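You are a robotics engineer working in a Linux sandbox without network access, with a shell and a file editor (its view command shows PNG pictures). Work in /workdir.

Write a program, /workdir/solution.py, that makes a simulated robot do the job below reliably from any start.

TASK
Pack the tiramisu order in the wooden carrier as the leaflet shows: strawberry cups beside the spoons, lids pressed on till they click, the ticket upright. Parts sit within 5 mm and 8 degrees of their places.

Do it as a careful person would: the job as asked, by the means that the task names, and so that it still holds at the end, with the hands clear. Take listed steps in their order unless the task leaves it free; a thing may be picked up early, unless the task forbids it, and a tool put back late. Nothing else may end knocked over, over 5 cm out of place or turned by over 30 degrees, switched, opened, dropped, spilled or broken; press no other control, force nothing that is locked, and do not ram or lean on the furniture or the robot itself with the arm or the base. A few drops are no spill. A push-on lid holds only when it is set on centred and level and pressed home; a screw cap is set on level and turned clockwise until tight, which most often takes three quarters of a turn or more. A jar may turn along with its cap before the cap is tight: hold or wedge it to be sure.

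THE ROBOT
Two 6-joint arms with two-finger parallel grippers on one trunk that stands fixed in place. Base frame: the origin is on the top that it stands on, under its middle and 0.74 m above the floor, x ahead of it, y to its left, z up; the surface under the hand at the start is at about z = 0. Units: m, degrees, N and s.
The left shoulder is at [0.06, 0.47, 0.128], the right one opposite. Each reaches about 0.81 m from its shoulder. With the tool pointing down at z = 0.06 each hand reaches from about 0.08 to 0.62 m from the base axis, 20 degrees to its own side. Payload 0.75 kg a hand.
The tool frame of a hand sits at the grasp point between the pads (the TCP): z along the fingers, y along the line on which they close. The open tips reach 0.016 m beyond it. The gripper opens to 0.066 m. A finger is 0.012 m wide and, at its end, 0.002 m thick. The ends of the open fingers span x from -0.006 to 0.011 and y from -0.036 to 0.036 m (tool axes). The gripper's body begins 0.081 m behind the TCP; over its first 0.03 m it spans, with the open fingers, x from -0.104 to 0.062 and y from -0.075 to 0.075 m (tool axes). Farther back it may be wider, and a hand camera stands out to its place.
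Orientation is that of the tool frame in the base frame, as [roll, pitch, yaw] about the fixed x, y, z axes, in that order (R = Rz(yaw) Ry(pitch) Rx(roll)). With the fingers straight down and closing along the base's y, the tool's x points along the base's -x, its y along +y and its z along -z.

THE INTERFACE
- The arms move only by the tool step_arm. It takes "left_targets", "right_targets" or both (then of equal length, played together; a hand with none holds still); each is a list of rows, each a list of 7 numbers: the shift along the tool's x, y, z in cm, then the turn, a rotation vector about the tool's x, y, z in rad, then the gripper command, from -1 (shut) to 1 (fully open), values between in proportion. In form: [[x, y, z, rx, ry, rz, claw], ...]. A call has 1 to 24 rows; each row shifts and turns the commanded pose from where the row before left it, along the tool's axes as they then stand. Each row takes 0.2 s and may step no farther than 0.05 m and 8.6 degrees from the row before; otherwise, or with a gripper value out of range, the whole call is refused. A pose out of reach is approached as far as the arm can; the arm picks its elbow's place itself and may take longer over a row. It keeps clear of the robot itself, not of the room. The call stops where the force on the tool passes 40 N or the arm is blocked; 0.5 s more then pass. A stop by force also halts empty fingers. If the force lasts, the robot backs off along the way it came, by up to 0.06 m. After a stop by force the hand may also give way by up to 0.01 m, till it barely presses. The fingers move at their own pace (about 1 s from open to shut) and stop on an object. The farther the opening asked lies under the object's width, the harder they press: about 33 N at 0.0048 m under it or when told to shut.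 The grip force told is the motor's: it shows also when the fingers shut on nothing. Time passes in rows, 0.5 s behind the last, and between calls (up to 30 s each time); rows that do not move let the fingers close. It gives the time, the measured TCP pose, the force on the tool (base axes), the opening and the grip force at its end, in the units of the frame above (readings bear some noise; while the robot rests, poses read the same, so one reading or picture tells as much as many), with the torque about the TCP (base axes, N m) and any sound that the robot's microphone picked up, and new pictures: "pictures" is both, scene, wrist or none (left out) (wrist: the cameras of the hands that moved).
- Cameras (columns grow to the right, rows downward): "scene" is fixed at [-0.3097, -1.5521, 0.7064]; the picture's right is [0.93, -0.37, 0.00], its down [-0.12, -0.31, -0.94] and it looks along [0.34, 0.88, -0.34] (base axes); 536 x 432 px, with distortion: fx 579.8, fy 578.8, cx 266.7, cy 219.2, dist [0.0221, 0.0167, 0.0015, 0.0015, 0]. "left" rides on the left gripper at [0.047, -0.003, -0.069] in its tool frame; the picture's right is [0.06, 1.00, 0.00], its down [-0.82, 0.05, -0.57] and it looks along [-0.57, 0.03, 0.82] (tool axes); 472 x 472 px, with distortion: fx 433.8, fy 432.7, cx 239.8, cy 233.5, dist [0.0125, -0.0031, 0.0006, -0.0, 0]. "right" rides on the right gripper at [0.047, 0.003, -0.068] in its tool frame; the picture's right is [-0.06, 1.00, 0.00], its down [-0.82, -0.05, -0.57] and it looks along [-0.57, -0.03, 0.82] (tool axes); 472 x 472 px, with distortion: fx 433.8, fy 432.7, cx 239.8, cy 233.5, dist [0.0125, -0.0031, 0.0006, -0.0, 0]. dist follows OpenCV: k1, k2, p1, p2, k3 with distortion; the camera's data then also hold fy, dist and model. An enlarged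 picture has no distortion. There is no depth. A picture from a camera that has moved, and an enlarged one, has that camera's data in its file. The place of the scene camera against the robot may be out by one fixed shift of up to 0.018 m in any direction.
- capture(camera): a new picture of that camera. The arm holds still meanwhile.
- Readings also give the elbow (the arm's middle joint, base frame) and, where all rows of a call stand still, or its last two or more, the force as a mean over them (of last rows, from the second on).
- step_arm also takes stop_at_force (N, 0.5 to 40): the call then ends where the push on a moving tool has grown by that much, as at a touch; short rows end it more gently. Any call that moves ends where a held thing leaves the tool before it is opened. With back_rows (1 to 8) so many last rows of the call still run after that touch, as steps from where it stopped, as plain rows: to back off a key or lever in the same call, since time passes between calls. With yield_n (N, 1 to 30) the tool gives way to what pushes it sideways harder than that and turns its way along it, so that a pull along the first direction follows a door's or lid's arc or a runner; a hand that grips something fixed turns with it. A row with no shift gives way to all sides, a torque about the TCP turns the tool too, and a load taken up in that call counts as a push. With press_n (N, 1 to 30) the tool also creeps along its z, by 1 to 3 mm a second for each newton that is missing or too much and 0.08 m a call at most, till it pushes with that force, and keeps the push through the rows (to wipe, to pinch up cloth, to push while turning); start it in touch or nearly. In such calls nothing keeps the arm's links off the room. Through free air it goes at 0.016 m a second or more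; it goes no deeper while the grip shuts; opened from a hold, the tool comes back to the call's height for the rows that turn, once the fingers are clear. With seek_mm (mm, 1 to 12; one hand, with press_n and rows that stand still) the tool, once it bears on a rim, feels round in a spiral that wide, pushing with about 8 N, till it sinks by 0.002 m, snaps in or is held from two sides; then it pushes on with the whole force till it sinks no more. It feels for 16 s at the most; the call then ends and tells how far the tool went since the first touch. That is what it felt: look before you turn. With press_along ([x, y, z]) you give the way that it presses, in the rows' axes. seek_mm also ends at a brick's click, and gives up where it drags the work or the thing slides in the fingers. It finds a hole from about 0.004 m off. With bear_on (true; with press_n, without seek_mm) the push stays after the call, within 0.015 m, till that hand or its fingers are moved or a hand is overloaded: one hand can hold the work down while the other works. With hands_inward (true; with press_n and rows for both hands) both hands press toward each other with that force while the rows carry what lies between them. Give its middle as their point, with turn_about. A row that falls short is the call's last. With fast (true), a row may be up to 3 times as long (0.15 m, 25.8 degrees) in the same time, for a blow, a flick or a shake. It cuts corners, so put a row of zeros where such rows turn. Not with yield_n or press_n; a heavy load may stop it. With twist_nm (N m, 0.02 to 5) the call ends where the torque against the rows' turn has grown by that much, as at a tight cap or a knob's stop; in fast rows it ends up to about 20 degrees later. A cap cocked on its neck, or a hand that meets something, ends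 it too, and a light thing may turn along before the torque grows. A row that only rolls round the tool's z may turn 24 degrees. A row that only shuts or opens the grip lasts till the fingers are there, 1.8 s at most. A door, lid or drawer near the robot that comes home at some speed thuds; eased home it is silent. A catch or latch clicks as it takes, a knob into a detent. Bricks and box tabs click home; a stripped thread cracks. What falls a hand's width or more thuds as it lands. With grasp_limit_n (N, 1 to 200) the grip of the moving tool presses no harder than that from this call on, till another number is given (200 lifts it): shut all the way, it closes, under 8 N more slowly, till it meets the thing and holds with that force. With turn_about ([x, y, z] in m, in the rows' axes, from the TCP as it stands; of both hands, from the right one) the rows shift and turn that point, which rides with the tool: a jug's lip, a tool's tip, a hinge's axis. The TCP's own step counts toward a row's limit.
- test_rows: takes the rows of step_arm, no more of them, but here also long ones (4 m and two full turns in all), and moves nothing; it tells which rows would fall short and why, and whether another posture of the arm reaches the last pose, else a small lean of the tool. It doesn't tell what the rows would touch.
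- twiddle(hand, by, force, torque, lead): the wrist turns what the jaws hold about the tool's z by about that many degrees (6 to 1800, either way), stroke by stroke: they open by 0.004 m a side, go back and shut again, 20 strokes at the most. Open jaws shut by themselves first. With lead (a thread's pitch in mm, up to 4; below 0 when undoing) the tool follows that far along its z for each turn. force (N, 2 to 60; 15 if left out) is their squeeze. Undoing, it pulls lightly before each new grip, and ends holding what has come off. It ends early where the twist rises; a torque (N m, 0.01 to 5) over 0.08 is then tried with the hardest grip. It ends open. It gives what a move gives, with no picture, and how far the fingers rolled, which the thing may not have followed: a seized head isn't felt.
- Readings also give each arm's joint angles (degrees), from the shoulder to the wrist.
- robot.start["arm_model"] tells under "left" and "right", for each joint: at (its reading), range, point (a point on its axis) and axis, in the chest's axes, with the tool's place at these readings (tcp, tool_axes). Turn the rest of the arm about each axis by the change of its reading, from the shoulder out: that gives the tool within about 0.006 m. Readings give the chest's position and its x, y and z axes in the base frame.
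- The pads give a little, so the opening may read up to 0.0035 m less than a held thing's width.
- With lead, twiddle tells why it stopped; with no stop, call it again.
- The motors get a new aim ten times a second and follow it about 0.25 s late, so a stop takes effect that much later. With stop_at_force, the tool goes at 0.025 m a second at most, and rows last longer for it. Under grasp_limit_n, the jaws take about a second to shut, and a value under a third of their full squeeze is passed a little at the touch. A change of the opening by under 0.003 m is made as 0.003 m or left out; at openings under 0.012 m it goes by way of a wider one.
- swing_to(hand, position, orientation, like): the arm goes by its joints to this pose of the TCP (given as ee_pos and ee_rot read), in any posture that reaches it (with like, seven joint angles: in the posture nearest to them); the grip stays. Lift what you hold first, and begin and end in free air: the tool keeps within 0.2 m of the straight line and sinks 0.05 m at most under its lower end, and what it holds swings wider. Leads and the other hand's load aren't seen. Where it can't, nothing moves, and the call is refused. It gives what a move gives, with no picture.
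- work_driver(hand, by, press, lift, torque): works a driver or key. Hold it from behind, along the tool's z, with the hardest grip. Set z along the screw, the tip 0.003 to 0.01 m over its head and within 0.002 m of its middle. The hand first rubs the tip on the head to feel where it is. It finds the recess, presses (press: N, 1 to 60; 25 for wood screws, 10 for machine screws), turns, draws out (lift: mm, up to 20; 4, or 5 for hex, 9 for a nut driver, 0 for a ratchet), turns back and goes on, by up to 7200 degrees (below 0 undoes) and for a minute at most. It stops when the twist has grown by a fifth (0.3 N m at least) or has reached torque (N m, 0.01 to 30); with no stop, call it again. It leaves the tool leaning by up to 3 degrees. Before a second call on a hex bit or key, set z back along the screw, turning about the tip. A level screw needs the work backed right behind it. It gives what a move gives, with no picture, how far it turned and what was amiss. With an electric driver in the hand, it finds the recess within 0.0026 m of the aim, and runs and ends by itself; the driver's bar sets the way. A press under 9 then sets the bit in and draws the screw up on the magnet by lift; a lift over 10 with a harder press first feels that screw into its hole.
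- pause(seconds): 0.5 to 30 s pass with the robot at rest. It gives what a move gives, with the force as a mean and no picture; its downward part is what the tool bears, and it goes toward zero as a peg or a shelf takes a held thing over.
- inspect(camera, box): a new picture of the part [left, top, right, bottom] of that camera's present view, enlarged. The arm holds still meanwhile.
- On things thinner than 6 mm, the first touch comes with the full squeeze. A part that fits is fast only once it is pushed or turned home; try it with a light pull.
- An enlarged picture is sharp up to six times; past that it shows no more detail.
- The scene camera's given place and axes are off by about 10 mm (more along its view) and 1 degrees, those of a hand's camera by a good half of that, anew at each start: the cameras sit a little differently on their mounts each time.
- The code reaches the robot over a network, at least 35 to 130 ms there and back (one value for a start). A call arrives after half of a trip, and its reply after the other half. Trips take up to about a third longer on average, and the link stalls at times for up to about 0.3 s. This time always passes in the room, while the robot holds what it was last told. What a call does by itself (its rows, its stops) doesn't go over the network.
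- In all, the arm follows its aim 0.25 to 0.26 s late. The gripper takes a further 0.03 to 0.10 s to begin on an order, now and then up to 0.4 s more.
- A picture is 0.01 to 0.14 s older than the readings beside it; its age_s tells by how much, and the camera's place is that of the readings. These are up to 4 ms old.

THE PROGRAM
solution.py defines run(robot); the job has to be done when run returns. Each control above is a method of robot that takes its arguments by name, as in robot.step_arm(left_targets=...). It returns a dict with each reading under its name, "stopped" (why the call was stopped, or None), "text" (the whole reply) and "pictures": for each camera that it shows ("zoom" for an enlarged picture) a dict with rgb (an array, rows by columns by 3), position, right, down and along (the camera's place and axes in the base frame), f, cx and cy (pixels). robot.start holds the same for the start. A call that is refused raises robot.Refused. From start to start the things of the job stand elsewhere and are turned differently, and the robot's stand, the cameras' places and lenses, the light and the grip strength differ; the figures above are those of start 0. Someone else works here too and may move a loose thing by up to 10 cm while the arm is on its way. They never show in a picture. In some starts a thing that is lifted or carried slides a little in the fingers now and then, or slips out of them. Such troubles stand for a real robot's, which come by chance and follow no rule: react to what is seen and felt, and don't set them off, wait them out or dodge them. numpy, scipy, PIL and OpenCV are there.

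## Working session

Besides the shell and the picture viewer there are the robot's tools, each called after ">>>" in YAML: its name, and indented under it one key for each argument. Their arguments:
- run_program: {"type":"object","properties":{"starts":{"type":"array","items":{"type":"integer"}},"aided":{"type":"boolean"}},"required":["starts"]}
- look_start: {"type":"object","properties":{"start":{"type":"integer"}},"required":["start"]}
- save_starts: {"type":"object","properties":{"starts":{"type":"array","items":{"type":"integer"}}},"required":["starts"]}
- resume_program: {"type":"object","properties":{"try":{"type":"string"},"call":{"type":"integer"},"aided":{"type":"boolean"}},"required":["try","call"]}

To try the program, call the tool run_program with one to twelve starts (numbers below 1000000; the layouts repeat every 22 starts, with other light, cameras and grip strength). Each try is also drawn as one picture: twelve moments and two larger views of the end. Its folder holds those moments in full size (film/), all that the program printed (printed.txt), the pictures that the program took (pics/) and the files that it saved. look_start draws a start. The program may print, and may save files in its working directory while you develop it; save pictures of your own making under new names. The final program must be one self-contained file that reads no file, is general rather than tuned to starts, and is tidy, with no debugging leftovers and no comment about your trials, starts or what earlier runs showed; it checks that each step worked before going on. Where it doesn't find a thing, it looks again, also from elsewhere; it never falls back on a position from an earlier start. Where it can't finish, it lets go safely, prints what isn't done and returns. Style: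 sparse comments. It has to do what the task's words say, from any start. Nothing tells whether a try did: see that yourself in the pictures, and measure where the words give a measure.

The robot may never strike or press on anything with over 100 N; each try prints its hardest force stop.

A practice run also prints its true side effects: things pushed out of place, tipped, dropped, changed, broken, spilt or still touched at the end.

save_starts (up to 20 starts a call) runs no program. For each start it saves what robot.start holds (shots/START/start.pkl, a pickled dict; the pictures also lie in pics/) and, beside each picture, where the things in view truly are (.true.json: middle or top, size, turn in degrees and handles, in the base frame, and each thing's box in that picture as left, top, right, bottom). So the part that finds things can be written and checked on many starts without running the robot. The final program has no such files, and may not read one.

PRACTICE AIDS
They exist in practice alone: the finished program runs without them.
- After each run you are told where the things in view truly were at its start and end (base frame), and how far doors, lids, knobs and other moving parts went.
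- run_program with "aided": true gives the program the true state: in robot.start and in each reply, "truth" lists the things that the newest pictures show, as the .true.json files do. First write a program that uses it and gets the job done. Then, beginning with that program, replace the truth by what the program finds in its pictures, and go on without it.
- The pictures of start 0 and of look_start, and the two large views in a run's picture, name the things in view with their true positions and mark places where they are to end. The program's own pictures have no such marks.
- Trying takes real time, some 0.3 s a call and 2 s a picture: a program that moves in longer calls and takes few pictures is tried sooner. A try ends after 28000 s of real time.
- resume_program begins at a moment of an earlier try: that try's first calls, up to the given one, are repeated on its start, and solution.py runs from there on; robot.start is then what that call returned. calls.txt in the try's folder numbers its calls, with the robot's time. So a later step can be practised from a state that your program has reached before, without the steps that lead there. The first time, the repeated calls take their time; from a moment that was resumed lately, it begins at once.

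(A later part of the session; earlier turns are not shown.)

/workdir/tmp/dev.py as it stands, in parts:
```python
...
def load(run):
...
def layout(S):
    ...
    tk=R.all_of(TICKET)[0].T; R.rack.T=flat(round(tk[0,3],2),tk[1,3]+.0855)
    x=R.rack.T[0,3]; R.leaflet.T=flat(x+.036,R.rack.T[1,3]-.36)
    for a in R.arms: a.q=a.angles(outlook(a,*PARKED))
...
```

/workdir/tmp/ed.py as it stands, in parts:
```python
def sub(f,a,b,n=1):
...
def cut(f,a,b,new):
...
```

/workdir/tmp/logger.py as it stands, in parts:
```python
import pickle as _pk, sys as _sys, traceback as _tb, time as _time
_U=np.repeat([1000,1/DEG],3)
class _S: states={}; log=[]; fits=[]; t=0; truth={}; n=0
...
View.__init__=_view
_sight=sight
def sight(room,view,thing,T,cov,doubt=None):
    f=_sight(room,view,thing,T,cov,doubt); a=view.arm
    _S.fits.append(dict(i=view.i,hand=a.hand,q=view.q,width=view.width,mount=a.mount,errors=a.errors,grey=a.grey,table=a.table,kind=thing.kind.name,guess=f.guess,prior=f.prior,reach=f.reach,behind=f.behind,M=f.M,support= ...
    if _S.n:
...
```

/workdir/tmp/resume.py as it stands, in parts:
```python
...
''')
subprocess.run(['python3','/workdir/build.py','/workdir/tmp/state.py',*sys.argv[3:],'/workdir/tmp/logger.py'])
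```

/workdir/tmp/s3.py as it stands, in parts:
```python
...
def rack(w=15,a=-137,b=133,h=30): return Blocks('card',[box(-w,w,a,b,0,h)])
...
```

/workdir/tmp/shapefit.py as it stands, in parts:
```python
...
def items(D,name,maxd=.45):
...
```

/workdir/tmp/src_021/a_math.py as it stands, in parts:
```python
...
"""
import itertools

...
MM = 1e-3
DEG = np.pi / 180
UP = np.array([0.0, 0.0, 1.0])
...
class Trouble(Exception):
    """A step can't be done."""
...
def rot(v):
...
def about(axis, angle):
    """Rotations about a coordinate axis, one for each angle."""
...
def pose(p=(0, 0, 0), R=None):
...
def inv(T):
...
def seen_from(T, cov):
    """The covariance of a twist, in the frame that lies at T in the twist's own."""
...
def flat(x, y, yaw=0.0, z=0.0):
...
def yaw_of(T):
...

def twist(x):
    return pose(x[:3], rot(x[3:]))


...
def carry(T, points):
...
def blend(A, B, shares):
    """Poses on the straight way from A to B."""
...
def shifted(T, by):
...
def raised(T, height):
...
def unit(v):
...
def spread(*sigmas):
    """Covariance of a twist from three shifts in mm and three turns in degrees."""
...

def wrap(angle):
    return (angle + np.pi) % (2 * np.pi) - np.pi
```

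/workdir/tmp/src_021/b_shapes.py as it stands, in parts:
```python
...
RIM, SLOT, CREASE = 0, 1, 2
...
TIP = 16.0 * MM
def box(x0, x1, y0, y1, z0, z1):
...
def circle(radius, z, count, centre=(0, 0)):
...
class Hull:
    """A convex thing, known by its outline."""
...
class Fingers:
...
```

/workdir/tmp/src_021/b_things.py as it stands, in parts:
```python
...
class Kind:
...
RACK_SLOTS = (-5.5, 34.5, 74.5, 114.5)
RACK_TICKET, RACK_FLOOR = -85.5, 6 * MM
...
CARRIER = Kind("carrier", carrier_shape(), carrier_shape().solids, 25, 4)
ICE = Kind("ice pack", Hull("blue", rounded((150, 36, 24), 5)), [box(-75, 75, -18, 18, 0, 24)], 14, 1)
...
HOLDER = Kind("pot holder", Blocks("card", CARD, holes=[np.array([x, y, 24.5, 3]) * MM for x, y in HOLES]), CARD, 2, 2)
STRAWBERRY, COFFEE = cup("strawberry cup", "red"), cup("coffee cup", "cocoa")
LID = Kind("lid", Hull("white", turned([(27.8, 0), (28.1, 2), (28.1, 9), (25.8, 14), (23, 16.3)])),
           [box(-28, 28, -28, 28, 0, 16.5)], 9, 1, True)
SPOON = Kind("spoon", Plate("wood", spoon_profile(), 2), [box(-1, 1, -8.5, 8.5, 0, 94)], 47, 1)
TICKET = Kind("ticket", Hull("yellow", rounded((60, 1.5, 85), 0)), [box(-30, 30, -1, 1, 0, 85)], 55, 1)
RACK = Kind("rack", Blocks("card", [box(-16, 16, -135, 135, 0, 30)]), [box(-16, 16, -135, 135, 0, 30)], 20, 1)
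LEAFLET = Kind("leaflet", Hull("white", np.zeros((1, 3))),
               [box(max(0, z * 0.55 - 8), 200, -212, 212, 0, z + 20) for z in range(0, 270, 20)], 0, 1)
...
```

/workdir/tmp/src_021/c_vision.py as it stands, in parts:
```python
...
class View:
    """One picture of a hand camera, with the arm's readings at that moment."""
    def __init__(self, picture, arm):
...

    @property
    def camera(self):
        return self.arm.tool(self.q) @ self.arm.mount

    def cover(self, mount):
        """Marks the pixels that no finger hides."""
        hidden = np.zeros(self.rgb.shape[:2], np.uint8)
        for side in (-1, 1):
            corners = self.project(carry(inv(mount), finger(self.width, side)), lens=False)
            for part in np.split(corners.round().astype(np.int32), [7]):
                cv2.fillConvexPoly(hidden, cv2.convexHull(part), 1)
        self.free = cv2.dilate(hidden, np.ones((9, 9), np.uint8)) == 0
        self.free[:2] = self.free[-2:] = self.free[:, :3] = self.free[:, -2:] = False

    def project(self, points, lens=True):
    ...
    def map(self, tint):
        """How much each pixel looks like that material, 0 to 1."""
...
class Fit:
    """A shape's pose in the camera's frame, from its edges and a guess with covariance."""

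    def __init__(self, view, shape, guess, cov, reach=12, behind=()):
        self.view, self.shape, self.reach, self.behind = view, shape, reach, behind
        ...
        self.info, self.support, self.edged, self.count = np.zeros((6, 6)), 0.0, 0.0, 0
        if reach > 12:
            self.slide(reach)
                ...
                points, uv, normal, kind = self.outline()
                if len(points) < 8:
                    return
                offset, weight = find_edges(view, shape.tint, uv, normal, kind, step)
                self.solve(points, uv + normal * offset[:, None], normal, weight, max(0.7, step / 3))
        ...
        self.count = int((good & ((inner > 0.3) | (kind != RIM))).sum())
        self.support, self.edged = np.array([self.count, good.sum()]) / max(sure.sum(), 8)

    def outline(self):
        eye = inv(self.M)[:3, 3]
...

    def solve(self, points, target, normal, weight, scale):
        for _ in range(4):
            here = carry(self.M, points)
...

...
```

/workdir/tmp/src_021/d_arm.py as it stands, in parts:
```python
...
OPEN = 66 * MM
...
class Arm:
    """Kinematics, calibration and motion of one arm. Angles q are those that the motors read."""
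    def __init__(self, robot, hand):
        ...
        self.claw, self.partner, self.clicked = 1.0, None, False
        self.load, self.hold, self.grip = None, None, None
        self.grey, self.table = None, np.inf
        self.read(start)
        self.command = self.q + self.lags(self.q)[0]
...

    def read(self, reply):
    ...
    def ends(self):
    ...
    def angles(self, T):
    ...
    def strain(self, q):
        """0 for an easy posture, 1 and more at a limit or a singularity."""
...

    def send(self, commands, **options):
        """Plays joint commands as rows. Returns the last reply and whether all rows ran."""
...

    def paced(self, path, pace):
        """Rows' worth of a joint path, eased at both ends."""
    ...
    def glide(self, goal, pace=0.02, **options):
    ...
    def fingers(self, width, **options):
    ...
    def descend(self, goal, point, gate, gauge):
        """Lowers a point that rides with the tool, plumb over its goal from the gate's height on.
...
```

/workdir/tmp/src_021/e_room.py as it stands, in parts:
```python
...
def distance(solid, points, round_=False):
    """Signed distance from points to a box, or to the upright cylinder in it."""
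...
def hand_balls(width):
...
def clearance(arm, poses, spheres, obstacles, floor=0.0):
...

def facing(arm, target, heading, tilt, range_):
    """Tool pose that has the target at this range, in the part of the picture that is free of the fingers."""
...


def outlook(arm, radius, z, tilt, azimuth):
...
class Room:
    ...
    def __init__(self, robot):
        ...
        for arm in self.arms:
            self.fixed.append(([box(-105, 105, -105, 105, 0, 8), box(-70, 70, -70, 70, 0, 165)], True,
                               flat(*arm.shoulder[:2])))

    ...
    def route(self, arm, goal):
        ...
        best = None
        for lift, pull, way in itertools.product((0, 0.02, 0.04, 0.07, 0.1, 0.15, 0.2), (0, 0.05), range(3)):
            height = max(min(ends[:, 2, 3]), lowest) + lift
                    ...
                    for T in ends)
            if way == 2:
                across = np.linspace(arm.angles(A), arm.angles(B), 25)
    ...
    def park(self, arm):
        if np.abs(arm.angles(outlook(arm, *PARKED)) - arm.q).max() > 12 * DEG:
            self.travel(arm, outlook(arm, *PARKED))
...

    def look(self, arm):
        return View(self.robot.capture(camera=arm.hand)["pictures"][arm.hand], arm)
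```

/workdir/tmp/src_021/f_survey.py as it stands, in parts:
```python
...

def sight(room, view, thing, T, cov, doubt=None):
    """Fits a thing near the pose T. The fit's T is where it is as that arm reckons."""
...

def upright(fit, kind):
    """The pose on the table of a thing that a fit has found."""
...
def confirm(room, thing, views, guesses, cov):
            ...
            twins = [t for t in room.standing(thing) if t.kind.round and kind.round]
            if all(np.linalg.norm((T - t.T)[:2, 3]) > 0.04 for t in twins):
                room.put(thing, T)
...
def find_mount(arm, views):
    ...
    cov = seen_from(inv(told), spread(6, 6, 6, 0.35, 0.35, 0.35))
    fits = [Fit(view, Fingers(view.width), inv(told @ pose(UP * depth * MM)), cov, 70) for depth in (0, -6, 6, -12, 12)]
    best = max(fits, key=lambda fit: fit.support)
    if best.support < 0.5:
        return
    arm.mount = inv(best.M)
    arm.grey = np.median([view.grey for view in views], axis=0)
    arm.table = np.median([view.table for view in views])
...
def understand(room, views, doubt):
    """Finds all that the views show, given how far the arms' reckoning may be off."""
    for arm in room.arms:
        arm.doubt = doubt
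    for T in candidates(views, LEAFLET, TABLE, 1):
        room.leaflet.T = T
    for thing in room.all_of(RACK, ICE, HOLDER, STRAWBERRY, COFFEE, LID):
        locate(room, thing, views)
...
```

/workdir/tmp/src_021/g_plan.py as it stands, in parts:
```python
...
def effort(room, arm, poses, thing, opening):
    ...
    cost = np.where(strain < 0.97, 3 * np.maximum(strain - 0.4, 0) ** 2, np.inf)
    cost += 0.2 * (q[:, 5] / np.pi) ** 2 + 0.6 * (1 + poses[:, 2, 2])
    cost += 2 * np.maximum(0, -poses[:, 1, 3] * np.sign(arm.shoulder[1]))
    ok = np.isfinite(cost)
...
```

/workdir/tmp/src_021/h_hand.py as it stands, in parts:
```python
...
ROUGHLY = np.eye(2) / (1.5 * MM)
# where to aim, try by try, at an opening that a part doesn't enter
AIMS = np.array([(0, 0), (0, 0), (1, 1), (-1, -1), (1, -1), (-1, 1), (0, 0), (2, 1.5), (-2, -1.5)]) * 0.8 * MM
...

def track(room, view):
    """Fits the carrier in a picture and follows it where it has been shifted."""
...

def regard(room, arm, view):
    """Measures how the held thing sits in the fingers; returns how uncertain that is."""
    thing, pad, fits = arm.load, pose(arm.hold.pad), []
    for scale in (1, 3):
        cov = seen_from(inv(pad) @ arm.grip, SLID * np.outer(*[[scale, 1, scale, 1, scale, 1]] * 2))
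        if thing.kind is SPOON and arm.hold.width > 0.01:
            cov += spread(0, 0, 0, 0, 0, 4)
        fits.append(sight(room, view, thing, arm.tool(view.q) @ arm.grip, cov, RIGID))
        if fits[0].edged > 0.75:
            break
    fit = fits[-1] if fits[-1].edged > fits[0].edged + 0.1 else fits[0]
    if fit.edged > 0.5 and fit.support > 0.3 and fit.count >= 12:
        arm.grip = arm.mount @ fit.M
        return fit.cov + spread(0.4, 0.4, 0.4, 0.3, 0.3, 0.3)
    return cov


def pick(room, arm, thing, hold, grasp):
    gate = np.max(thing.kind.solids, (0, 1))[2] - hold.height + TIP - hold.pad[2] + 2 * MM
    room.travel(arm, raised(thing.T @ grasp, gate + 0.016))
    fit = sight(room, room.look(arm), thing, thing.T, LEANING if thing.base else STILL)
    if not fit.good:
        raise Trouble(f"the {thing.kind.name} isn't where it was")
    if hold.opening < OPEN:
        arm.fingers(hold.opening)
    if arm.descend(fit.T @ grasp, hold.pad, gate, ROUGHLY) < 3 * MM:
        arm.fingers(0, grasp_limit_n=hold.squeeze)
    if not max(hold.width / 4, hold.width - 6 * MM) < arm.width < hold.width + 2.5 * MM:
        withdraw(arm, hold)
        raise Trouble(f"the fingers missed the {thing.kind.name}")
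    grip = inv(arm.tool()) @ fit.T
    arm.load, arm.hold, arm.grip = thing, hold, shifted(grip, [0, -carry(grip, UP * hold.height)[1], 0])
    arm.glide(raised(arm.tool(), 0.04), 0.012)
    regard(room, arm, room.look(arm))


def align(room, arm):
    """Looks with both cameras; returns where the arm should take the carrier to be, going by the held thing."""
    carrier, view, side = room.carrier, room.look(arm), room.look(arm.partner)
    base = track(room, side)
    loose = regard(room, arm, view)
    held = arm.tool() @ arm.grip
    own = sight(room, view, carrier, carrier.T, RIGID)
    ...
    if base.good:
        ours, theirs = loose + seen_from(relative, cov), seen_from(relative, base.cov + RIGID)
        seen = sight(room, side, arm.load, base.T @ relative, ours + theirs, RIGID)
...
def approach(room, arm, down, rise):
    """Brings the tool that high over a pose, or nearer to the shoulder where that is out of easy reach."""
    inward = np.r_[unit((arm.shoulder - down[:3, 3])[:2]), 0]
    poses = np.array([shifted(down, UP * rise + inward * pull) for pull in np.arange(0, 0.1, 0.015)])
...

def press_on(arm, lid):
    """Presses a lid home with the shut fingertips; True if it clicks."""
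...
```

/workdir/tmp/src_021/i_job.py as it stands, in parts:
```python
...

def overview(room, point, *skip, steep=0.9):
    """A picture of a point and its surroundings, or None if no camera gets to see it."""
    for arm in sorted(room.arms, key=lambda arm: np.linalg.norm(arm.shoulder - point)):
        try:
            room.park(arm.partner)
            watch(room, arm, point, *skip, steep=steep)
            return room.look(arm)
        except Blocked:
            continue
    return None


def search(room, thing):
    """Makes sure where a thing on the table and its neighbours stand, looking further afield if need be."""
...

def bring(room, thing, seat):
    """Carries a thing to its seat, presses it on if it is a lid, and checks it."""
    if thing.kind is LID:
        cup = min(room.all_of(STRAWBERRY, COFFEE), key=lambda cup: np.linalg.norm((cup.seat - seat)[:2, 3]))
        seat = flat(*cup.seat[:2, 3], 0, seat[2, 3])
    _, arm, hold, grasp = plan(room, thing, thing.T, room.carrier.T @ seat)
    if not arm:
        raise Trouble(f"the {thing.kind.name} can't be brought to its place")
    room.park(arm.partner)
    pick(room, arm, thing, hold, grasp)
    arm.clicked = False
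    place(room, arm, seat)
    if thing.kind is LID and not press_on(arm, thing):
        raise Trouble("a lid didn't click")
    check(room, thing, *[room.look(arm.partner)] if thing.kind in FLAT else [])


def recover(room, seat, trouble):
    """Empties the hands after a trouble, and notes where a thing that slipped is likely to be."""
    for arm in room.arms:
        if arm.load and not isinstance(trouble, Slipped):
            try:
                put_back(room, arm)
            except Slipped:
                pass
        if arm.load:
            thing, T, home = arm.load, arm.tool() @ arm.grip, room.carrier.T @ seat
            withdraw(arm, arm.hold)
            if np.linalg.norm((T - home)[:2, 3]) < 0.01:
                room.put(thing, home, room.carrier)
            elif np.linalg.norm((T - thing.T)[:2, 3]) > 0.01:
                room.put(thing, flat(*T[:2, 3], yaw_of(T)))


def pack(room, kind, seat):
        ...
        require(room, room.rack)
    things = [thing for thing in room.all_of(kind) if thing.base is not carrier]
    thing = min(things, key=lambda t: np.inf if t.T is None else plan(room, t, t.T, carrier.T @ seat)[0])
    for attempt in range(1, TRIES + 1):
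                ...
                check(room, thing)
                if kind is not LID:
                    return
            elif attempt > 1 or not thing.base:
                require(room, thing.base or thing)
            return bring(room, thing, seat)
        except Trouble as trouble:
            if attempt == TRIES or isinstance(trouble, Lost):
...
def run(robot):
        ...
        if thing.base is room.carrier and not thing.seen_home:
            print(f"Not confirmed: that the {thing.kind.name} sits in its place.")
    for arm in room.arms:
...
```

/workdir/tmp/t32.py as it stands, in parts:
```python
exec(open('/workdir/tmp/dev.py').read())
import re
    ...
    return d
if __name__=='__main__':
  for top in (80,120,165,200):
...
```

```bash
cd /workdir; cat > /tmp/e1.py <<'E'
exec(open('/workdir/tmp/ed.py').read())
# leaflet
cut('src/b_things.py','LEAFLET = Kind','ORDER =','''LEAFLET = Kind("leaflet", Hull("white", np.zeros((1, 3))), [box(0, 200, -212, 212, 0, 300)], 0, 1)
''')
sub('src/f_survey.py','room.leaflet.T = T\n','room.leaflet.T = T @ pose((-5 * MM, 0, 0), about(1, 27 * DEG))  # it leans back\n')
# bases
sub('src/e_room.py','''            self.fixed.append(([box(-105, 105, -105, 105, 0, 8), box(-70, 70, -70, 70, 0, 165)], True,
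                               flat(*arm.shoulder[:2])))''','''            berth = [box(-116, 116, -116, 116, 0, 90), box(-70, 70, -70, 70, 0, 165)]
            self.fixed.append((berth, True, flat(*arm.shoulder[:2])))''')
# fits
cut('src/c_vision.py','    def __init__(self, view, shape, guess, cov, reach=12','        if reach > 12','''    def __init__(self, view, shape, guess, cov, behind=()):
        self.view, self.shape, self.behind = view, shape, behind
        self.guess, self.prior, self.M = guess, np.linalg.inv(cov), guess
        self.info, self.support, self.edged, self.count = np.zeros((6, 6)), 0.0, 0.0, 0

    def foresee(self):
        """The covariance that the edges in view would leave."""
        points, uv, normal, kind = self.outline()
        self.solve(points, uv, normal, np.where(kind == CREASE, 0.3, 1), 0.7, rounds=1)
        return self.cov

    def settle(self, reach):
        """Moves the shape onto edges that lie within so many pixels."""
        view, shape = self.view, self.shape
''')
sub('src/c_vision.py','''                if len(points) < 8:
                    return
''','''                if len(points) < 8:
                    return self
''')
sub('src/c_vision.py','''/ max(sure.sum(), 8)
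''','''/ max(sure.sum(), 8)
        return self
''')
sub('src/c_vision.py','''weight, scale):
        for _ in range(4):''','''weight, scale, rounds=4):
        for _ in range(rounds):''')
sub('src/c_vision.py','''    @property
    def cov(self):
        return np.linalg.inv(self.info + self.prior)
''','''    @property
    def cov(self):
        return np.linalg.inv(self.info + self.prior)

    @property
    def good(self):
        return self.support > 0.6 and self.count >= 20

    @property
    def T(self):
        """Where the shape is as the camera's arm reckons."""
        return self.view.camera @ self.M
''')
cut('src/f_survey.py','def sight(','def upright','''def expect(room, view, thing, T, cov, doubt=None, partner_at=None):
    """A fit, not yet settled, of a thing near the pose T."""
    arm, back = view.arm, inv(view.camera)
    cov = cov + seen_from(arm.mount @ back @ T, arm.doubt if doubt is None else doubt)
    screens = [(solids, back @ P) for solids, _, P in room.obstacles(arm, thing, partner_at=partner_at)]
    if arm.load not in (None, thing):
        screens.append((arm.load.kind.solids, inv(arm.mount) @ arm.grip))
    return Fit(view, thing.kind.shape, back @ T, cov, screens)


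def sight(room, view, thing, T, cov, doubt=None):
    """Fits a thing near the pose T."""
    fit = expect(room, view, thing, T, cov, doubt)
    sigma, size = np.sqrt(np.diag(fit.cov)), np.abs(np.array(thing.kind.solids)).max() / 2
    reach = 2.5 * np.hypot(sigma[:3].max(), size * sigma[3:].max()) * view.f[0] / np.linalg.norm(fit.M[:3, 3])
    return fit.settle(int(np.clip(reach, 5, 70)))


''')
sub('src/f_survey.py','''    fits = [Fit(view, Fingers(view.width), inv(told @ pose(UP * depth * MM)), cov, 70) for depth in (0, -6, 6, -12, 12)]
''','''    fits = [Fit(view, Fingers(view.width), inv(told @ pose(UP * depth * MM)), cov).settle(70)
            for depth in (0, -6, 6, -12, 12)]
''')
sub('src/f_survey.py','''    arm.mount = inv(best.M)
''','''    arm.mount, arm.blank = inv(best.M), views[0]
''')
sub('src/d_arm.py','''        self.grey, self.table = None, np.inf
''','''        self.grey, self.table, self.blank = None, np.inf, None
        self.failures = []
''')
sub('src/d_arm.py','''    def send(self''','''    def shyness(self, q):
        """A cost for postures like those in which the present step has failed."""
        return sum(np.exp(-((q - failure) ** 2).sum(-1) / (25 * DEG) ** 2) for failure in self.failures)

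    def send(self''')
sub('src/c_vision.py','''    def cover(self, mount):''','''    def moved(self, q):
        """The same field of view, from another posture."""
        view = copy.copy(self)
        view.q = q
        return view

    def cover(self, mount):''')
sub('src/a_math.py','import itertools','import copy\nimport itertools')
sub('src/g_plan.py','''    cost += 0.2 * (q[:, 5] / np.pi) ** 2 + 0.6 * (1 + poses[:, 2, 2])
''','''    cost += 0.2 * (q[:, 5] / np.pi) ** 2 + 0.6 * (1 + poses[:, 2, 2]) + arm.shyness(q)
''')
E
python3 /tmp/e1.py; sed -i 's/^    return Fit(v,KINDS.*/    return Fit(v,KINDS[r["kind"]].shape,r["guess"],np.linalg.inv(r["prior"]),r["behind"]).settle(r["reach"])/' tmp/fv.py; grep -n "fit.T = \|\.good = " src/*.py
```

```text
(no output)
```

```bash
cd /workdir; cat > /tmp/e2.py <<'E'
exec(open('/workdir/tmp/ed.py').read())
sub('src/f_survey.py','arm.mount, arm.blank = inv(best.M), views[0]','arm.mount = inv(best.M)')
sub('src/d_arm.py','self.grey, self.table, self.blank = None, np.inf, None','self.grey, self.table = None, np.inf')
sub('src/d_arm.py','self.load, self.hold, self.grip = None, None, None','self.load, self.hold, self.grip, self.loose = None, None, None, None')
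sub('src/e_room.py','''def facing(''','''def drawn_in(arm, T, by):
    return shifted(T, np.r_[unit((arm.shoulder - T[:3, 3])[:2]) * by, 0])


def aloft(arm, T, height):
    """The pose raised to a height, and turned more plumb if the wrist needs that."""
    T = raised(T, max(0, height - T[2, 3]))
    poses = blend(T, pose(T[:3, 3], rot(np.cross(UP, T[:3, 2])) @ T[:3, :3]), (0, 0.3, 0.6))
    return poses[np.argmax(arm.strain(arm.angles(poses)) < 0.85)]


def facing(''')
cut('src/e_room.py','        for lift, pull, way in','            if way == 2','''        for lift, pull, way in itertools.product((0, 0.02, 0.04, 0.07, 0.1, 0.15, 0.2), (0, 0.05, 0.12), range(3)):
            A, B = (aloft(arm, drawn_in(arm, T, pull), max(min(ends[:, 2, 3]), lowest) + lift) for T in ends)
''')
sub('src/e_room.py','''    def look(self, arm):''','''    def blank(self, arm):
        """A view that serves only to tell what a camera would have in sight."""
        return View(self.robot.start["pictures"][arm.hand], arm)

    def look(self, arm):''')
sub('src/e_room.py','''        if np.abs(arm.angles(outlook(arm, *PARKED)) - arm.q).max() > 12 * DEG:''','''        if arm.claw < 1 or np.abs(arm.angles(outlook(arm, *PARKED)) - arm.q).max() > 12 * DEG:''')
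cut('src/h_hand.py','# where to aim','def track','''# where to aim, in three rounds of three, at an opening that a part doesn't enter
AIMS = np.array([[(0, 0), (0, 0), (1, 1)], [(0, 0), (-1, -1), (1, -1)], [(-1, 1), (2, 1.5), (-2, -1.5)]]) * 0.8 * MM


def watch(room, arm, target, flaw, *skip, partner_at=None):
    """Brings a camera to see a point, from an easy posture whose view has little flaw; False if there is none."""
    poses = room.vantages(arm, target, (0.24, 0.3, 0.38), *skip, partner_at=partner_at)
    q, blank = arm.angles(poses), room.blank(arm)
    cost = 4 * np.linalg.norm(target - (poses @ arm.mount)[:, :3, 3], axis=1) + [flaw(blank.moved(at)) for at in q]
    cost += arm.strain(q) + arm.shyness(q) + 0.08 * q[:, 5] ** 2 + 0.1 * np.abs(q - arm.q).sum(1)
    for T in poses[np.argsort(cost)[:6]]:
        try:
            room.travel(arm, T)
            return True
        except Blocked:
            continue
    return False


''')
cut('src/h_hand.py','def regard','def align','''def regard(room, arm, view):
    """Measures how the held thing sits in the fingers, and how uncertain that is."""
    thing, pad, fits = arm.load, pose(arm.hold.pad), []
    for scale in (1, 3):
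        cov = seen_from(inv(pad) @ arm.grip, SLID * np.outer(*[[scale, 1, scale, 1, scale, 1]] * 2))
        if thing.kind is SPOON and arm.hold.width > 0.01:
            cov += spread(0, 0, 0, 0, 0, 4)
        fits.append(sight(room, view, thing, arm.tool(view.q) @ arm.grip, cov, RIGID))
        if fits[0].edged > 0.75:
            break
    fit = fits[-1] if fits[-1].edged > fits[0].edged + 0.1 else fits[0]
    arm.loose = cov
    if fit.edged > 0.5 and fit.support > 0.3 and fit.count >= 12:
        arm.grip, arm.loose = arm.mount @ fit.M, fit.cov + spread(0.4, 0.4, 0.4, 0.3, 0.3, 0.3)


def pick(room, arm, thing, hold, grasp):
    gate = np.max(thing.kind.solids, (0, 1))[2] - hold.height + TIP - hold.pad[2] + 2 * MM
    above = raised(thing.T @ grasp, gate + 0.016)
    if thing.kind in FLAT:  # from straight above, its edge is all that shows
        sides = above @ pose([(0, -0.024, 0), (0, 0.024, 0)])
        above = sides[effort(room, arm, sides, thing, OPEN).argmin()]
    room.travel(arm, above)
    fit = sight(room, room.look(arm), thing, thing.T, LEANING if thing.base else STILL)
    if not fit.good:
        raise Trouble(f"the {thing.kind.name} isn't where it was")
    room.put(thing, flat(*fit.T[:2, 3], yaw_of(fit.T), thing.T[2, 3]), thing.base)
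    if hold.opening < OPEN:
        arm.fingers(hold.opening)
    if arm.descend(fit.T @ grasp, hold.pad, gate, ROUGHLY) < 3 * MM:
        arm.fingers(0, grasp_limit_n=hold.squeeze)
    if not max(hold.width / 4, hold.width - 6 * MM) < arm.width < hold.width + 2.5 * MM:
        withdraw(arm, hold)
        raise Trouble(f"the fingers missed the {thing.kind.name}")
    grip = inv(arm.tool()) @ fit.T
    arm.load, arm.hold, arm.grip = thing, hold, shifted(grip, [0, -carry(grip, UP * hold.height)[1], 0])
    arm.glide(raised(arm.tool(), 0.04), 0.012)
    regard(room, arm, room.look(arm))


def onlook(room, arm, relative):
    """Brings the other camera to where it adds most to what the holding hand's own will see."""
    thing, carrier = arm.load, room.carrier
    held = carrier.T @ relative
    tool = held @ inv(arm.grip)
    own = expect(room, room.blank(arm).moved(arm.angles(tool)), carrier, carrier.T, RIGID)
    ours = arm.loose + seen_from(relative, own.foresee())

    def flaw(view):
        theirs = seen_from(relative, expect(room, view, carrier, carrier.T, RIGID, None, [tool]).foresee() + RIGID)
        learnt = ours + theirs - expect(room, view, thing, held, ours + theirs, RIGID, [tool]).foresee()
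        gain = ours @ np.linalg.inv(ours + theirs)
        unknown = np.sqrt(np.diag(ours - gain @ learnt @ gain.T)[:2])
        return 2.5 * np.linalg.norm(unknown / ENTRY[thing.kind][1:] / MM)

    watch(room, arm.partner, held[:3, 3], flaw, carrier, thing, partner_at=[arm.tool(), tool, raised(tool, -0.04)])


''')
sub('src/h_hand.py','''    loose = regard(room, arm, view)
''','''    regard(room, arm, view)
''')
sub('src/h_hand.py','ours, theirs = loose +','ours, theirs = arm.loose +')
cut('src/h_hand.py','    inward = np.r_','def press_on','''    poses = np.array([raised(drawn_in(arm, down, pull), rise) for pull in np.arange(0, 0.1, 0.015)])
    room.travel(arm, poses[np.argmax(arm.strain(arm.angles(poses)) < 0.85)])


def place(room, arm, seat):
    """Puts the held thing on its seat in the carrier, with the other hand's camera looking on."""
    thing, carrier = arm.load, room.carrier
    seat = seat @ best_turn(room, arm, carrier.T @ seat)
    hover = max(ENTRY[thing.kind][0] * MM, 0.04 - seat[2, 3]) + 0.016
    for aims in AIMS:
        approach(room, arm, carrier.T @ seat @ inv(arm.grip), max(hover, 0.08 - seat[2, 3]))
        onlook(room, arm, raised(seat, hover))
        track(room, room.look(arm.partner))
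        arm.glide(raised(carrier.T @ seat, hover) @ inv(arm.grip))
        if any(lower(room, arm, seat, aim) for aim in aims):
            room.put(thing, carrier.T @ seat, carrier)
            return withdraw(arm, arm.hold)
        arm.partner.failures.append(arm.partner.q)
    raise Trouble(f"the {thing.kind.name} won't go in")


def set_down(arm, target, gate):
    """Lowers the held thing by feel and lets it go."""
    for aim in AIMS.reshape(-1, 2)[1:]:
        goal = target @ flat(*aim) @ inv(arm.grip)
        arm.glide(raised(goal, gate + 0.012), 0.01)
        if arm.descend(goal, arm.grip[:3, 3], gate, ROUGHLY * 2) < 5 * MM:
            break
    withdraw(arm, arm.hold)


def put_back(room, arm):
    """Returns the held thing to where it was taken from."""
    thing = arm.load
    target = thing.T @ best_turn(room, arm, thing.T)
    approach(room, arm, target @ inv(arm.grip), 0.05)
    regard(room, arm, room.look(arm))
    set_down(arm, target, ENTRY[thing.kind][0] * MM if thing.base else 0.005)


''')
cut('src/i_job.py','def overview','def search','''def overview(room, point, *skip, steep=0.9):
    """A picture of a point and its surroundings, or None if no camera gets to see it."""
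    for arm in sorted(room.arms, key=lambda arm: np.linalg.norm(arm.shoulder - point)):
        room.park(arm.partner)
        if watch(room, arm, point, lambda view: 2 * abs(unit(view.camera[:3, 3] - point)[2] - steep), *skip):
            return room.look(arm)
    return None


''')
cut('src/i_job.py','def bring','def recover','''def bring(room, thing, seat):
    """Carries a thing to a seat, presses it on if it is a lid, and checks it."""
    if thing.kind is LID:
        cup = min(room.all_of(STRAWBERRY, COFFEE), key=lambda cup: apart(cup.seat, seat))
        seat = flat(*cup.seat[:2, 3], 0, seat[2, 3])
    _, arm, hold, grasp = plan(room, thing, thing.T, room.carrier.T @ seat)
    if not arm:
        raise Trouble(f"the {thing.kind.name} can't be brought to its place")
    room.park(arm.partner)
    try:
        pick(room, arm, thing, hold, grasp)
        arm.clicked = False
        place(room, arm, seat)
    except Trouble:
        arm.failures.append(arm.q)
        raise
    if thing.kind is LID and not press_on(arm, thing):
        raise Trouble("a lid didn't click")
    check(room, thing, *[room.look(arm.partner)] if thing.kind in FLAT else [])


def stops(room, thing, seat):
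    """The seats on a thing's way: one of its kind that is still free comes first if no arm spans the whole way."""
    home = room.carrier.T
    taken = [other.seat for other in room.all_of(thing.kind) if other.base is room.carrier]
    if not plan(room, thing, thing.T, home @ seat)[1]:
        for via in seats(thing.kind)[::-1]:
            if (all(apart(via, other) > 0.01 for other in taken) and plan(room, thing, thing.T, home @ via)[1]
                    and plan(room, thing, home @ via, home @ seat)[1]):
                return via, seat
    return [seat]


''')
sub('src/i_job.py','if np.linalg.norm((T - home)[:2, 3]) < 0.01','if apart(T, home) < 0.01')
sub('src/i_job.py','elif np.linalg.norm((T - thing.T)[:2, 3]) > 0.01','elif apart(T, thing.T) > 0.01')
sub('src/f_survey.py','np.linalg.norm((T - t.T)[:2, 3]) > 0.04','apart(T, t.T) > 0.04')
sub('src/a_math.py','def twist(x)','''def apart(A, B):
    return np.linalg.norm((A - B)[:2, 3])


def twist(x)''')
sub('src/i_job.py','''    things = [thing for thing in room.all_of(kind) if thing.base is not carrier]
''','''    for arm in room.arms:
        arm.failures.clear()
    things = [thing for thing in room.all_of(kind) if thing.base is not carrier]
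''')
sub('src/i_job.py','''                if kind is not LID:
''','''                if kind is not LID and apart(thing.seat, seat) < 0.01:
''')
sub('src/i_job.py','''            return bring(room, thing, seat)
''','''            for stop in stops(room, thing, seat):
                bring(room, thing, stop)
            return
''')
cut('src/a_math.py','\n\ndef wrap',None,'')
sub('tmp/logger.py','_U=np.repeat','def wrap(a): return (a+np.pi)%(2*np.pi)-np.pi\n_U=np.repeat')
sub('tmp/dev.py','U=np.repeat','def wrap(a): return (a+np.pi)%(2*np.pi)-np.pi\nU=np.repeat')
sub('tmp/dev.py',"R.leaflet.T=flat(x+.036,R.rack.T[1,3]-.36)","R.leaflet.T=flat(x+.032,R.rack.T[1,3]-.35)@pose((-.005,0,0),about(1,27*DEG))")
sub('tmp/logger.py',"reach=f.reach,behind","reach=f.reach,behind")
sub('tmp/logger.py',"_sight=sight\n","_set=Fit.settle\ndef _se(s,reach): s.reach=reach; return _set(s,reach)\nFit.settle=_se\n_sight=sight\n")
E
python3 /tmp/e2.py; python3 build.py; python3 tmp/undef.py
```

```text
undefined set()
used once []
long []
```

```bash
cd /workdir; cat > tmp/dry.py <<'E'
# dry.py [-v] layouts... : kinematic dry run; layouts >= 22 are jittered copies
exec(open('/workdir/tmp/dev.py').read())
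import traceback
VERB='-v' in sys.argv
class W: pass
def gap2(a,b):
    pts=np.vstack([np.linspace(p,q,12) for s in a.kind.solids for p,q in itertools.combinations([np.r_[c,0.002] for c in itertools.product(*s.T[:2])],2)]) if not a.kind.round else circle(.028,.002,16)[0]
    return min(distance(s*[1,1,0]+[[0,0,-1],[0,0,1]],carry(inv(flat(*b.T[:2,3],yaw_of(b.T)))@a.T,pts),b.kind.round).min() for s in b.kind.solids)
def make(S):
    R=layout(S%22); rng=W.rng=np.random.default_rng(S); base=layout(1); off=R.rack.T[:3,3]-base.rack.T[:3,3]
    loose=[R.carrier]+R.things[3:13]; done=[R.rack,R.leaflet]+[t for t in loose if t.T is not None and S<22]
    for t,b in zip(loose,[base.carrier]+base.things[3:13]):
        if t in done: continue
        T0=t.T if t.T is not None else shifted(b.T,off)
        for i in range(2000):
            yaw=yaw_of(T0)+rng.normal()*8*DEG if t is R.carrier and rng.random()<.6 else rng.uniform(-np.pi,np.pi)
            t.T=flat(*(T0[:2,3]+rng.uniform(-1,1,2)*(.02 if t is R.carrier else .035)*(1+i/30)),yaw)
            if all(min(gap2(t,o),gap2(o,t))>.012 for o in done) and all(np.linalg.norm(t.T[:2,3]-a.shoulder[:2])>(.142 if t.kind.round else .17) for a in R.arms) and np.hypot(*t.T[:2,3])>.11: break
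        done.append(t)
    for thing,y in zip(R.all_of(TICKET)+R.all_of(SPOON),(RACK_TICKET,)+RACK_SLOTS): R.put(thing,R.rack.T@flat(0,y*MM,-np.pi/2,RACK_FLOOR),R.rack)
    W.T={t:t.T@(twist(np.r_[0,0,0,rng.choice([-1,1],2)*2*DEG*[1,t.kind is SPOON][::-1][0],0]) if t.kind in FLAT else np.eye(4)) for t in R.things}
    for t in R.things[2:]+[R.carrier]:
        if not t.base: R.put(t,t.T@flat(*rng.normal(size=2)*.7*MM,0.003*rng.normal()))
    for a in R.arms: a.true=rng.normal(size=6)*.12*DEG; a.doubt=spread(1.2,1.2,1.2,.3,.3,.3); a.held=None; a.grey=np.zeros(2)
    W.R=R; W.notes=[]; W.errs=[]; W.picks=[]; W.rows=0; W.gap=1
    return R
def note(*a):
    s=' '.join(map(str,a)); W.notes.append(s)
    if VERB: print('  *',s)
def true_tool(a,q=None): return a.tool((a.q if q is None else q)+a.true)
def move(a,q):
    a.q=q
    if a.held: W.T[a.held]=true_tool(a)@a.tgrip
def follow(a,path,pace=0.04,**k):
    path=np.array(path); R=W.R; W.rows+=len(a.paced(np.vstack([a.q,path]),pace))
    if a.strain(path).max()>1.1: note('strain %.2f'%a.strain(path).max(),a.hand,W.step,sys._getframe(2).f_code.co_name)
    g=clearance(a,a.tool(path),hand_balls(a.width),R.obstacles(a,*[W.thing]),-1).min()
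    if g<-0.001: note('gap %.0f'%(g*1e3),a.hand,W.step,sys._getframe(2).f_code.co_name)
    move(a,path[-1]+W.rng.normal(size=6)*.1*DEG); return {},True
Arm.follow=follow
TOL={ICE:(2,1.5),HOLDER:(1.6,1.6),STRAWBERRY:(3.5,3.5),COFFEE:(3.5,3.5),LID:(2,2),SPOON:(1.15,3),TICKET:(1.5,.95)}
def seat_of(t,T):
    S=[W.T[W.R.carrier]@s for s in seats(t.kind)]; return min(S,key=lambda s:apart(s,T))
def descend(a,goal,point,gate,gauge):
    up=raised(goal,gate); follow(a,a.angles(blend(a.tool(),up,[.5,1])),.005); move(a,a.angles(up))
    if a.held:
        t=a.held; T=W.T[t]; s=seat_of(t,T)
        if apart(s,T)<.02:
            e=(inv(s)@T)[:2,3]/MM; r=np.abs(e/TOL[t.kind]).max(); W.errs.append((t.kind.name[:3],r))
            if VERB: print('   entry',e)
            if r>1: return gate
    follow(a,a.angles(blend(up,goal,[.5,1])),.005); move(a,a.angles(goal)); return 0.
Arm.descend=descend
def fingers(a,w,**k):
    a.claw=2*min(w/OPEN,1)-1; a.width=w
    if w==0 and W.hold and not a.held:
        t=W.thing; a.held=t; a.width=W.hold.width; G=inv(true_tool(a))@W.T[t]; P=pose(W.hold.pad)
        G=P@twist(W.rng.normal(size=6)*[.7*MM,0,.7*MM,0,1*DEG,0])@inv(P)@G
        a.tgrip=shifted(G,[0,-carry(G,UP*W.hold.height)[1],0]); move(a,a.q)
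    elif w>0 and a.held:
        t=a.held; a.held=None; s=seat_of(t,W.T[t]); T=W.T[t]
        W.T[t]=s@flat(0,0,0 if t.kind.round else round(yaw_of(inv(s)@T)/np.pi)*np.pi) if apart(s,T)<.006 else flat(*T[:2,3],yaw_of(T),RACK_FLOOR*(t.kind in FLAT))
Arm.fingers=fingers
def press(a,p): a.clicked=True
Arm.press=press
def look(R,a):
    v=R.blank(a); v.true={t:inv(true_tool(a)@a.mount)@T for t,T in W.T.items()}; return v
Room.look=look
def settle(f,reach):
    M=min([M for t,M in f.view.true.items() if t.kind.shape is f.shape],key=lambda M:np.linalg.norm((M-f.M)[:3,3]))
    k=[t.kind for t in W.T if t.kind.shape is f.shape][0]
    yaws=np.arange(0,360,1 if k.round else 360 if k is CARRIER else 180)*DEG; Ms=M@pose(np.zeros((len(yaws),3)),about(2,yaws)); M=Ms[np.argmin(np.abs(Ms-f.M).sum((1,2)))]
    bias=W.rng.normal(size=3)*.25
    for i in range(3):
        p,uv,n,kind=f.outline()
        if len(p)<8: return f
        f.solve(p,f.view.project(carry(M,p))+n*bias[2]+bias[:2],n,np.where(kind==CREASE,.3,1),3 if i==0 else .7)
    f.count=int((kind!=CREASE).sum()); f.support=f.edged=f.count/max(f.count,8); return f
Fit.settle=settle
def locate(R,t,views,anywhere=False):
    if t.base is None:
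        T=W.T[t]; R.put(t,flat(*T[:2,3]+W.rng.normal(size=2)*.7*MM,yaw_of(T)))
    return True
def survey(R): pass
_pick=pick
def pick(R,a,t,h,g):
    W.thing,W.hold=t,h; W.picks.append('%s%+d%s'%(a.hand[0],round(-np.arcsin(g[2,0])/DEG),'e'*HOLDS[t.kind].index(h)))
    if VERB: print(W.step,W.picks[-1])
    try: _pick(R,a,t,h,g)
    finally: W.hold=None
_pack=pack
def pack(R,k,s):
    W.step=k.name[:3]+str(sum(t.base is R.carrier for t in R.all_of(k))); W.thing=None; _pack(R,k,s)
_rec=recover
def recover(R,seat,tr): note('TROUBLE',W.step,tr); _rec(R,seat,tr)
_watch=watch
def watch(R,a,*x,**k):
    r=_watch(R,a,*x,**k)
    if not r and sys._getframe(1).f_code.co_name=='onlook': note('no onlook',W.step)
    return r
_Room=Room
def one(S):
    global Room
    t0=time.time(); Room=_Room; R=make(S); Room=lambda robot:R; out=[]
    G['print']=lambda *a: (note(*a) if str(a[0]).startswith(('Stopped','Not conf','The ')) else __builtins__.print(*a))
    try: run(None)
    except Exception: note(traceback.format_exc())
    del G['print']
    return '%d (%.0fs, %d rows, C %.0f,%.0f,%.0f) %s | %s %s'%(S,time.time()-t0,W.rows,*R.carrier.T[:2,3]*1e3,yaw_of(R.carrier.T)/DEG,' '.join(W.picks),' '.join('%s%.1f'%e for e in W.errs if e[1]>.75),''.join('\n    '+n for n in W.notes))
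if __name__=='__main__':
    L=[s for a in sys.argv[1:] if a[0]!='-' for s in (range(int(a.split('-')[0]),int(a.split('-')[1])+1) if '-' in a else [int(a)])]
    if len(L)==1: print(one(L[0]))
    else:
        import multiprocessing as mp
        with mp.Pool(2) as p:
            for r in p.imap(one,L): print(r,flush=True)
E
export OMP_NUM_THREADS=1 OPENBLAS_NUM_THREADS=1; time python3 tmp/dry.py -v 8
```

```text
ice0 l+0
   entry [ 0.38 -0.15]
pot0 l+0
   entry [-0.27  0.25]
str0 r+16
   entry [ 0.04 -0.36]
str1 r+0
   entry [ 0.01 -0.08]
cof0 l-8
   entry [ 0.14 -0.48]
cof1 r+24
   entry [-1.11 -0.4 ]
lid0 r+16
   entry [-1.55 -0.4 ]
lid1 r+0
   entry [-0.03  0.01]
lid2 r+40
   entry [ 0.22 -1.06]
lid3 r+24
   entry [-1.71 -0.6 ]
spo0 l-32
   entry [-0.55 -0.02]
spo1 l-24
   entry [-0.13 -1.57]
spo2 l+24
   entry [-0.14  1.3 ]
spo3 l+16
   entry [ 0.01 -0.54]
tic0 l+0
   entry [ 0.64 -0.38]
8 (40s, 1971 rows, C 312,75,-84) l+0 l+0 r+16 r+0 l-8 r+24 r+16 r+0 r+40 r+24 l-32 l-24 l+24 l+16 l+0 | lid0.8 lid0.9 
real	0m40.076s
user	0m39.113s
sys	0m0.716s
```

```bash
cd /workdir; export OMP_NUM_THREADS=1 OPENBLAS_NUM_THREADS=1; time python3 tmp/dry.py 0-21
```

```text
0 (43s, 2185 rows, C 328,59,-90) l+0 l+0 r+16 r+0 l+0 r+24 r+16 r+0 r+32 r-24 l+40 l+32 l+24 l+16 l+8 l-8 | tic2.0 tic2.4 tic2.3 tic2.1 tic1.6 tic2.7 tic3.8 tic3.2 tic1.4 
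    TROUBLE tic0 the ticket won't go in
1 (42s, 1920 rows, C 369,77,-175) l+0 l+0 r+8 r+32 l+8 l+32 r+8 r+32 r+24 r+40 l+0 l+0 l+0 l+0 l-32 |  
    no onlook pot0
2 (42s, 1955 rows, C 342,78,-90) l+0 l+0 r-32 r+8 l+16 r+32 r+24 r+8 r+40 r-32 l+32 l+24 l+16 l+8 l+8 | spo0.9 
3 (42s, 1795 rows, C 288,-25,-88) l+0 l+8 r+0 r+0 r+8 r+0 r+0 r+0 r+8 r+0 l+40e l+40e l+32e l+32e l+24 |  
4 (39s, 1937 rows, C 271,64,150) l+0 l+0 r+0 r+24 r+0 r+24 r+0 r+24 r+0 r-24 l+8 l+0 l+0 l+0 l+0 |  
    no onlook pot0
5 (36s, 1931 rows, C 301,82,102) l+0 l+0 r+24 r+40 r+0 r+24 r+24 r+40 r+0 r-24 l+0 l+0 l+0 l+0 l+0 |  
6 (41s, 1791 rows, C 311,-0,45) l+0 l+0 r+16 r+8 r+0 r+0 r+16 r+8 r-8 r-24 l+0 l+0 l+0 l+16 l+0 |  
    no onlook lid2
7 (44s, 1962 rows, C 311,101,-92) l+16 l+0 r-32 r+8 l+24 l+16 r+24 r+8 r+48 r-32 l+16 l+8 l+0 l+0 l+0 |  
8 (43s, 1971 rows, C 312,75,-84) l+0 l+0 r+16 r+0 l-8 r+24 r+16 r+0 r+40 r+24 l-32 l-24 l+24 l+16 l+0 | lid0.8 lid0.9 
9 (43s, 1913 rows, C 333,78,178) l+0 l+0 r+8 r+32 r+16 r+40 r+8 r+32 r+16 r-32 l+0 l+0 l+0 l+0 l-16 | lid1.3 lid1.3 lid1.6 lid0.9 lid0.8 lid0.8 lid1.0 
    no onlook pot0
10 (45s, 1780 rows, C 310,1,-91) l+0 l+0 r+0 r+0 r+16 r+8 r+0 r+0 r+16 r+8 l+40e l+32e l+32e l+24e l+24 | spo0.8 spo0.8 
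11 (41s, 1961 rows, C 306,88,-88) l+0 l+0 r+24 r+8 l+16 l+32 r+24 r+8 r+40 r-24 l+24 l+16 l+8 l+0 l+0 |  
12 (43s, 1957 rows, C 300,82,-98) l+0 l+0 r+16 r+8 l-16 l+32 r+16 r+8 r+40 r-24 l+24 l+16 l+0 l+0 l+0 |  
13 (41s, 1936 rows, C 386,81,-74) l+0 l-8 l+24 r+8 l+0 r+24 r+32 r+8 r+40 r-24 l+32e l+24e l+24e l+24e l+8 |  
14 (47s, 1981 rows, C 362,78,-94) l-8 l+0 r-32 r+8 l+0 r+32 r+24 r+8 r+40 r-32 l+32 l+32 l+16 l+8 l+16 |  
15 (42s, 1998 rows, C 385,44,79) l+0 l+0 r-32 r+48 r+8 r+16 r+32 r+40 r+8 r-24 l+0 l+0 l+0 l+0 l+0 | ice1.4 ice1.5 ice0.9 lid2.5 lid2.6 lid2.4 lid1.1 lid1.0 lid1.0 tic0.9 
    gap -1 right lid0 lower
    gap -2 right lid1 lower
16 (58s, 2102 rows, C 300,129,-81) l+0 l+0 l+32 l-40 r+16 l-8 l+24 r-40 r+16 r+48 r+32 l+8 l+0 l+0 l+0 l+0 |  
    TROUBLE str0 the left arm has no clear way
17 (55s, 2084 rows, C 404,-12,-94) l+16 l+24 r+8 r+0 r+32 r+16 r+8 r+0 r+24 r-24 l+40e r+0 l+48e l+48e l-40e l+40e l-48 | lid1.3 lid1.3 spo0.9 spo0.8 spo1.1 spo1.2 spo1.1 spo1.2 spo1.4 spo1.5 spo0.9 
    no onlook lid0
    TROUBLE spo2 the spoon isn't where it was
18 (53s, 1818 rows, C 303,-18,-88) l+0 l+8 r+0 r+0 r+8 r+0 r+0 r+0 r+8 r-8 l+40e l+40e l+32e l+32e l+24 | lid1.3 lid1.3 lid1.8 lid1.3 spo0.8 
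    no onlook lid3
    no onlook lid3
19 (60s, 1960 rows, C 334,104,-117) l+0 l+0 r+24 r+24 l+24 l+24 r+16 r+24 r+48 r-40 l+16 l+0 l+0 l+0 l+16 |  
20 (49s, 1835 rows, C 255,-16,-93) l+0 l+0 r+0 r+0 r+8 r+8 r+0 r+0 r+8 r+0 l+32e l+32e l+24e l+24e l+16 |  
21 (49s, 1973 rows, C 306,96,-97) l+0 l+0 r+24 r+8 l+8 l+32 r+24 r+8 r-40 r-32 l+16 l+8 l+0 l+0 l+0 |  
real	8m23.865s
user	14m46.010s
sys	0m14.592s
```

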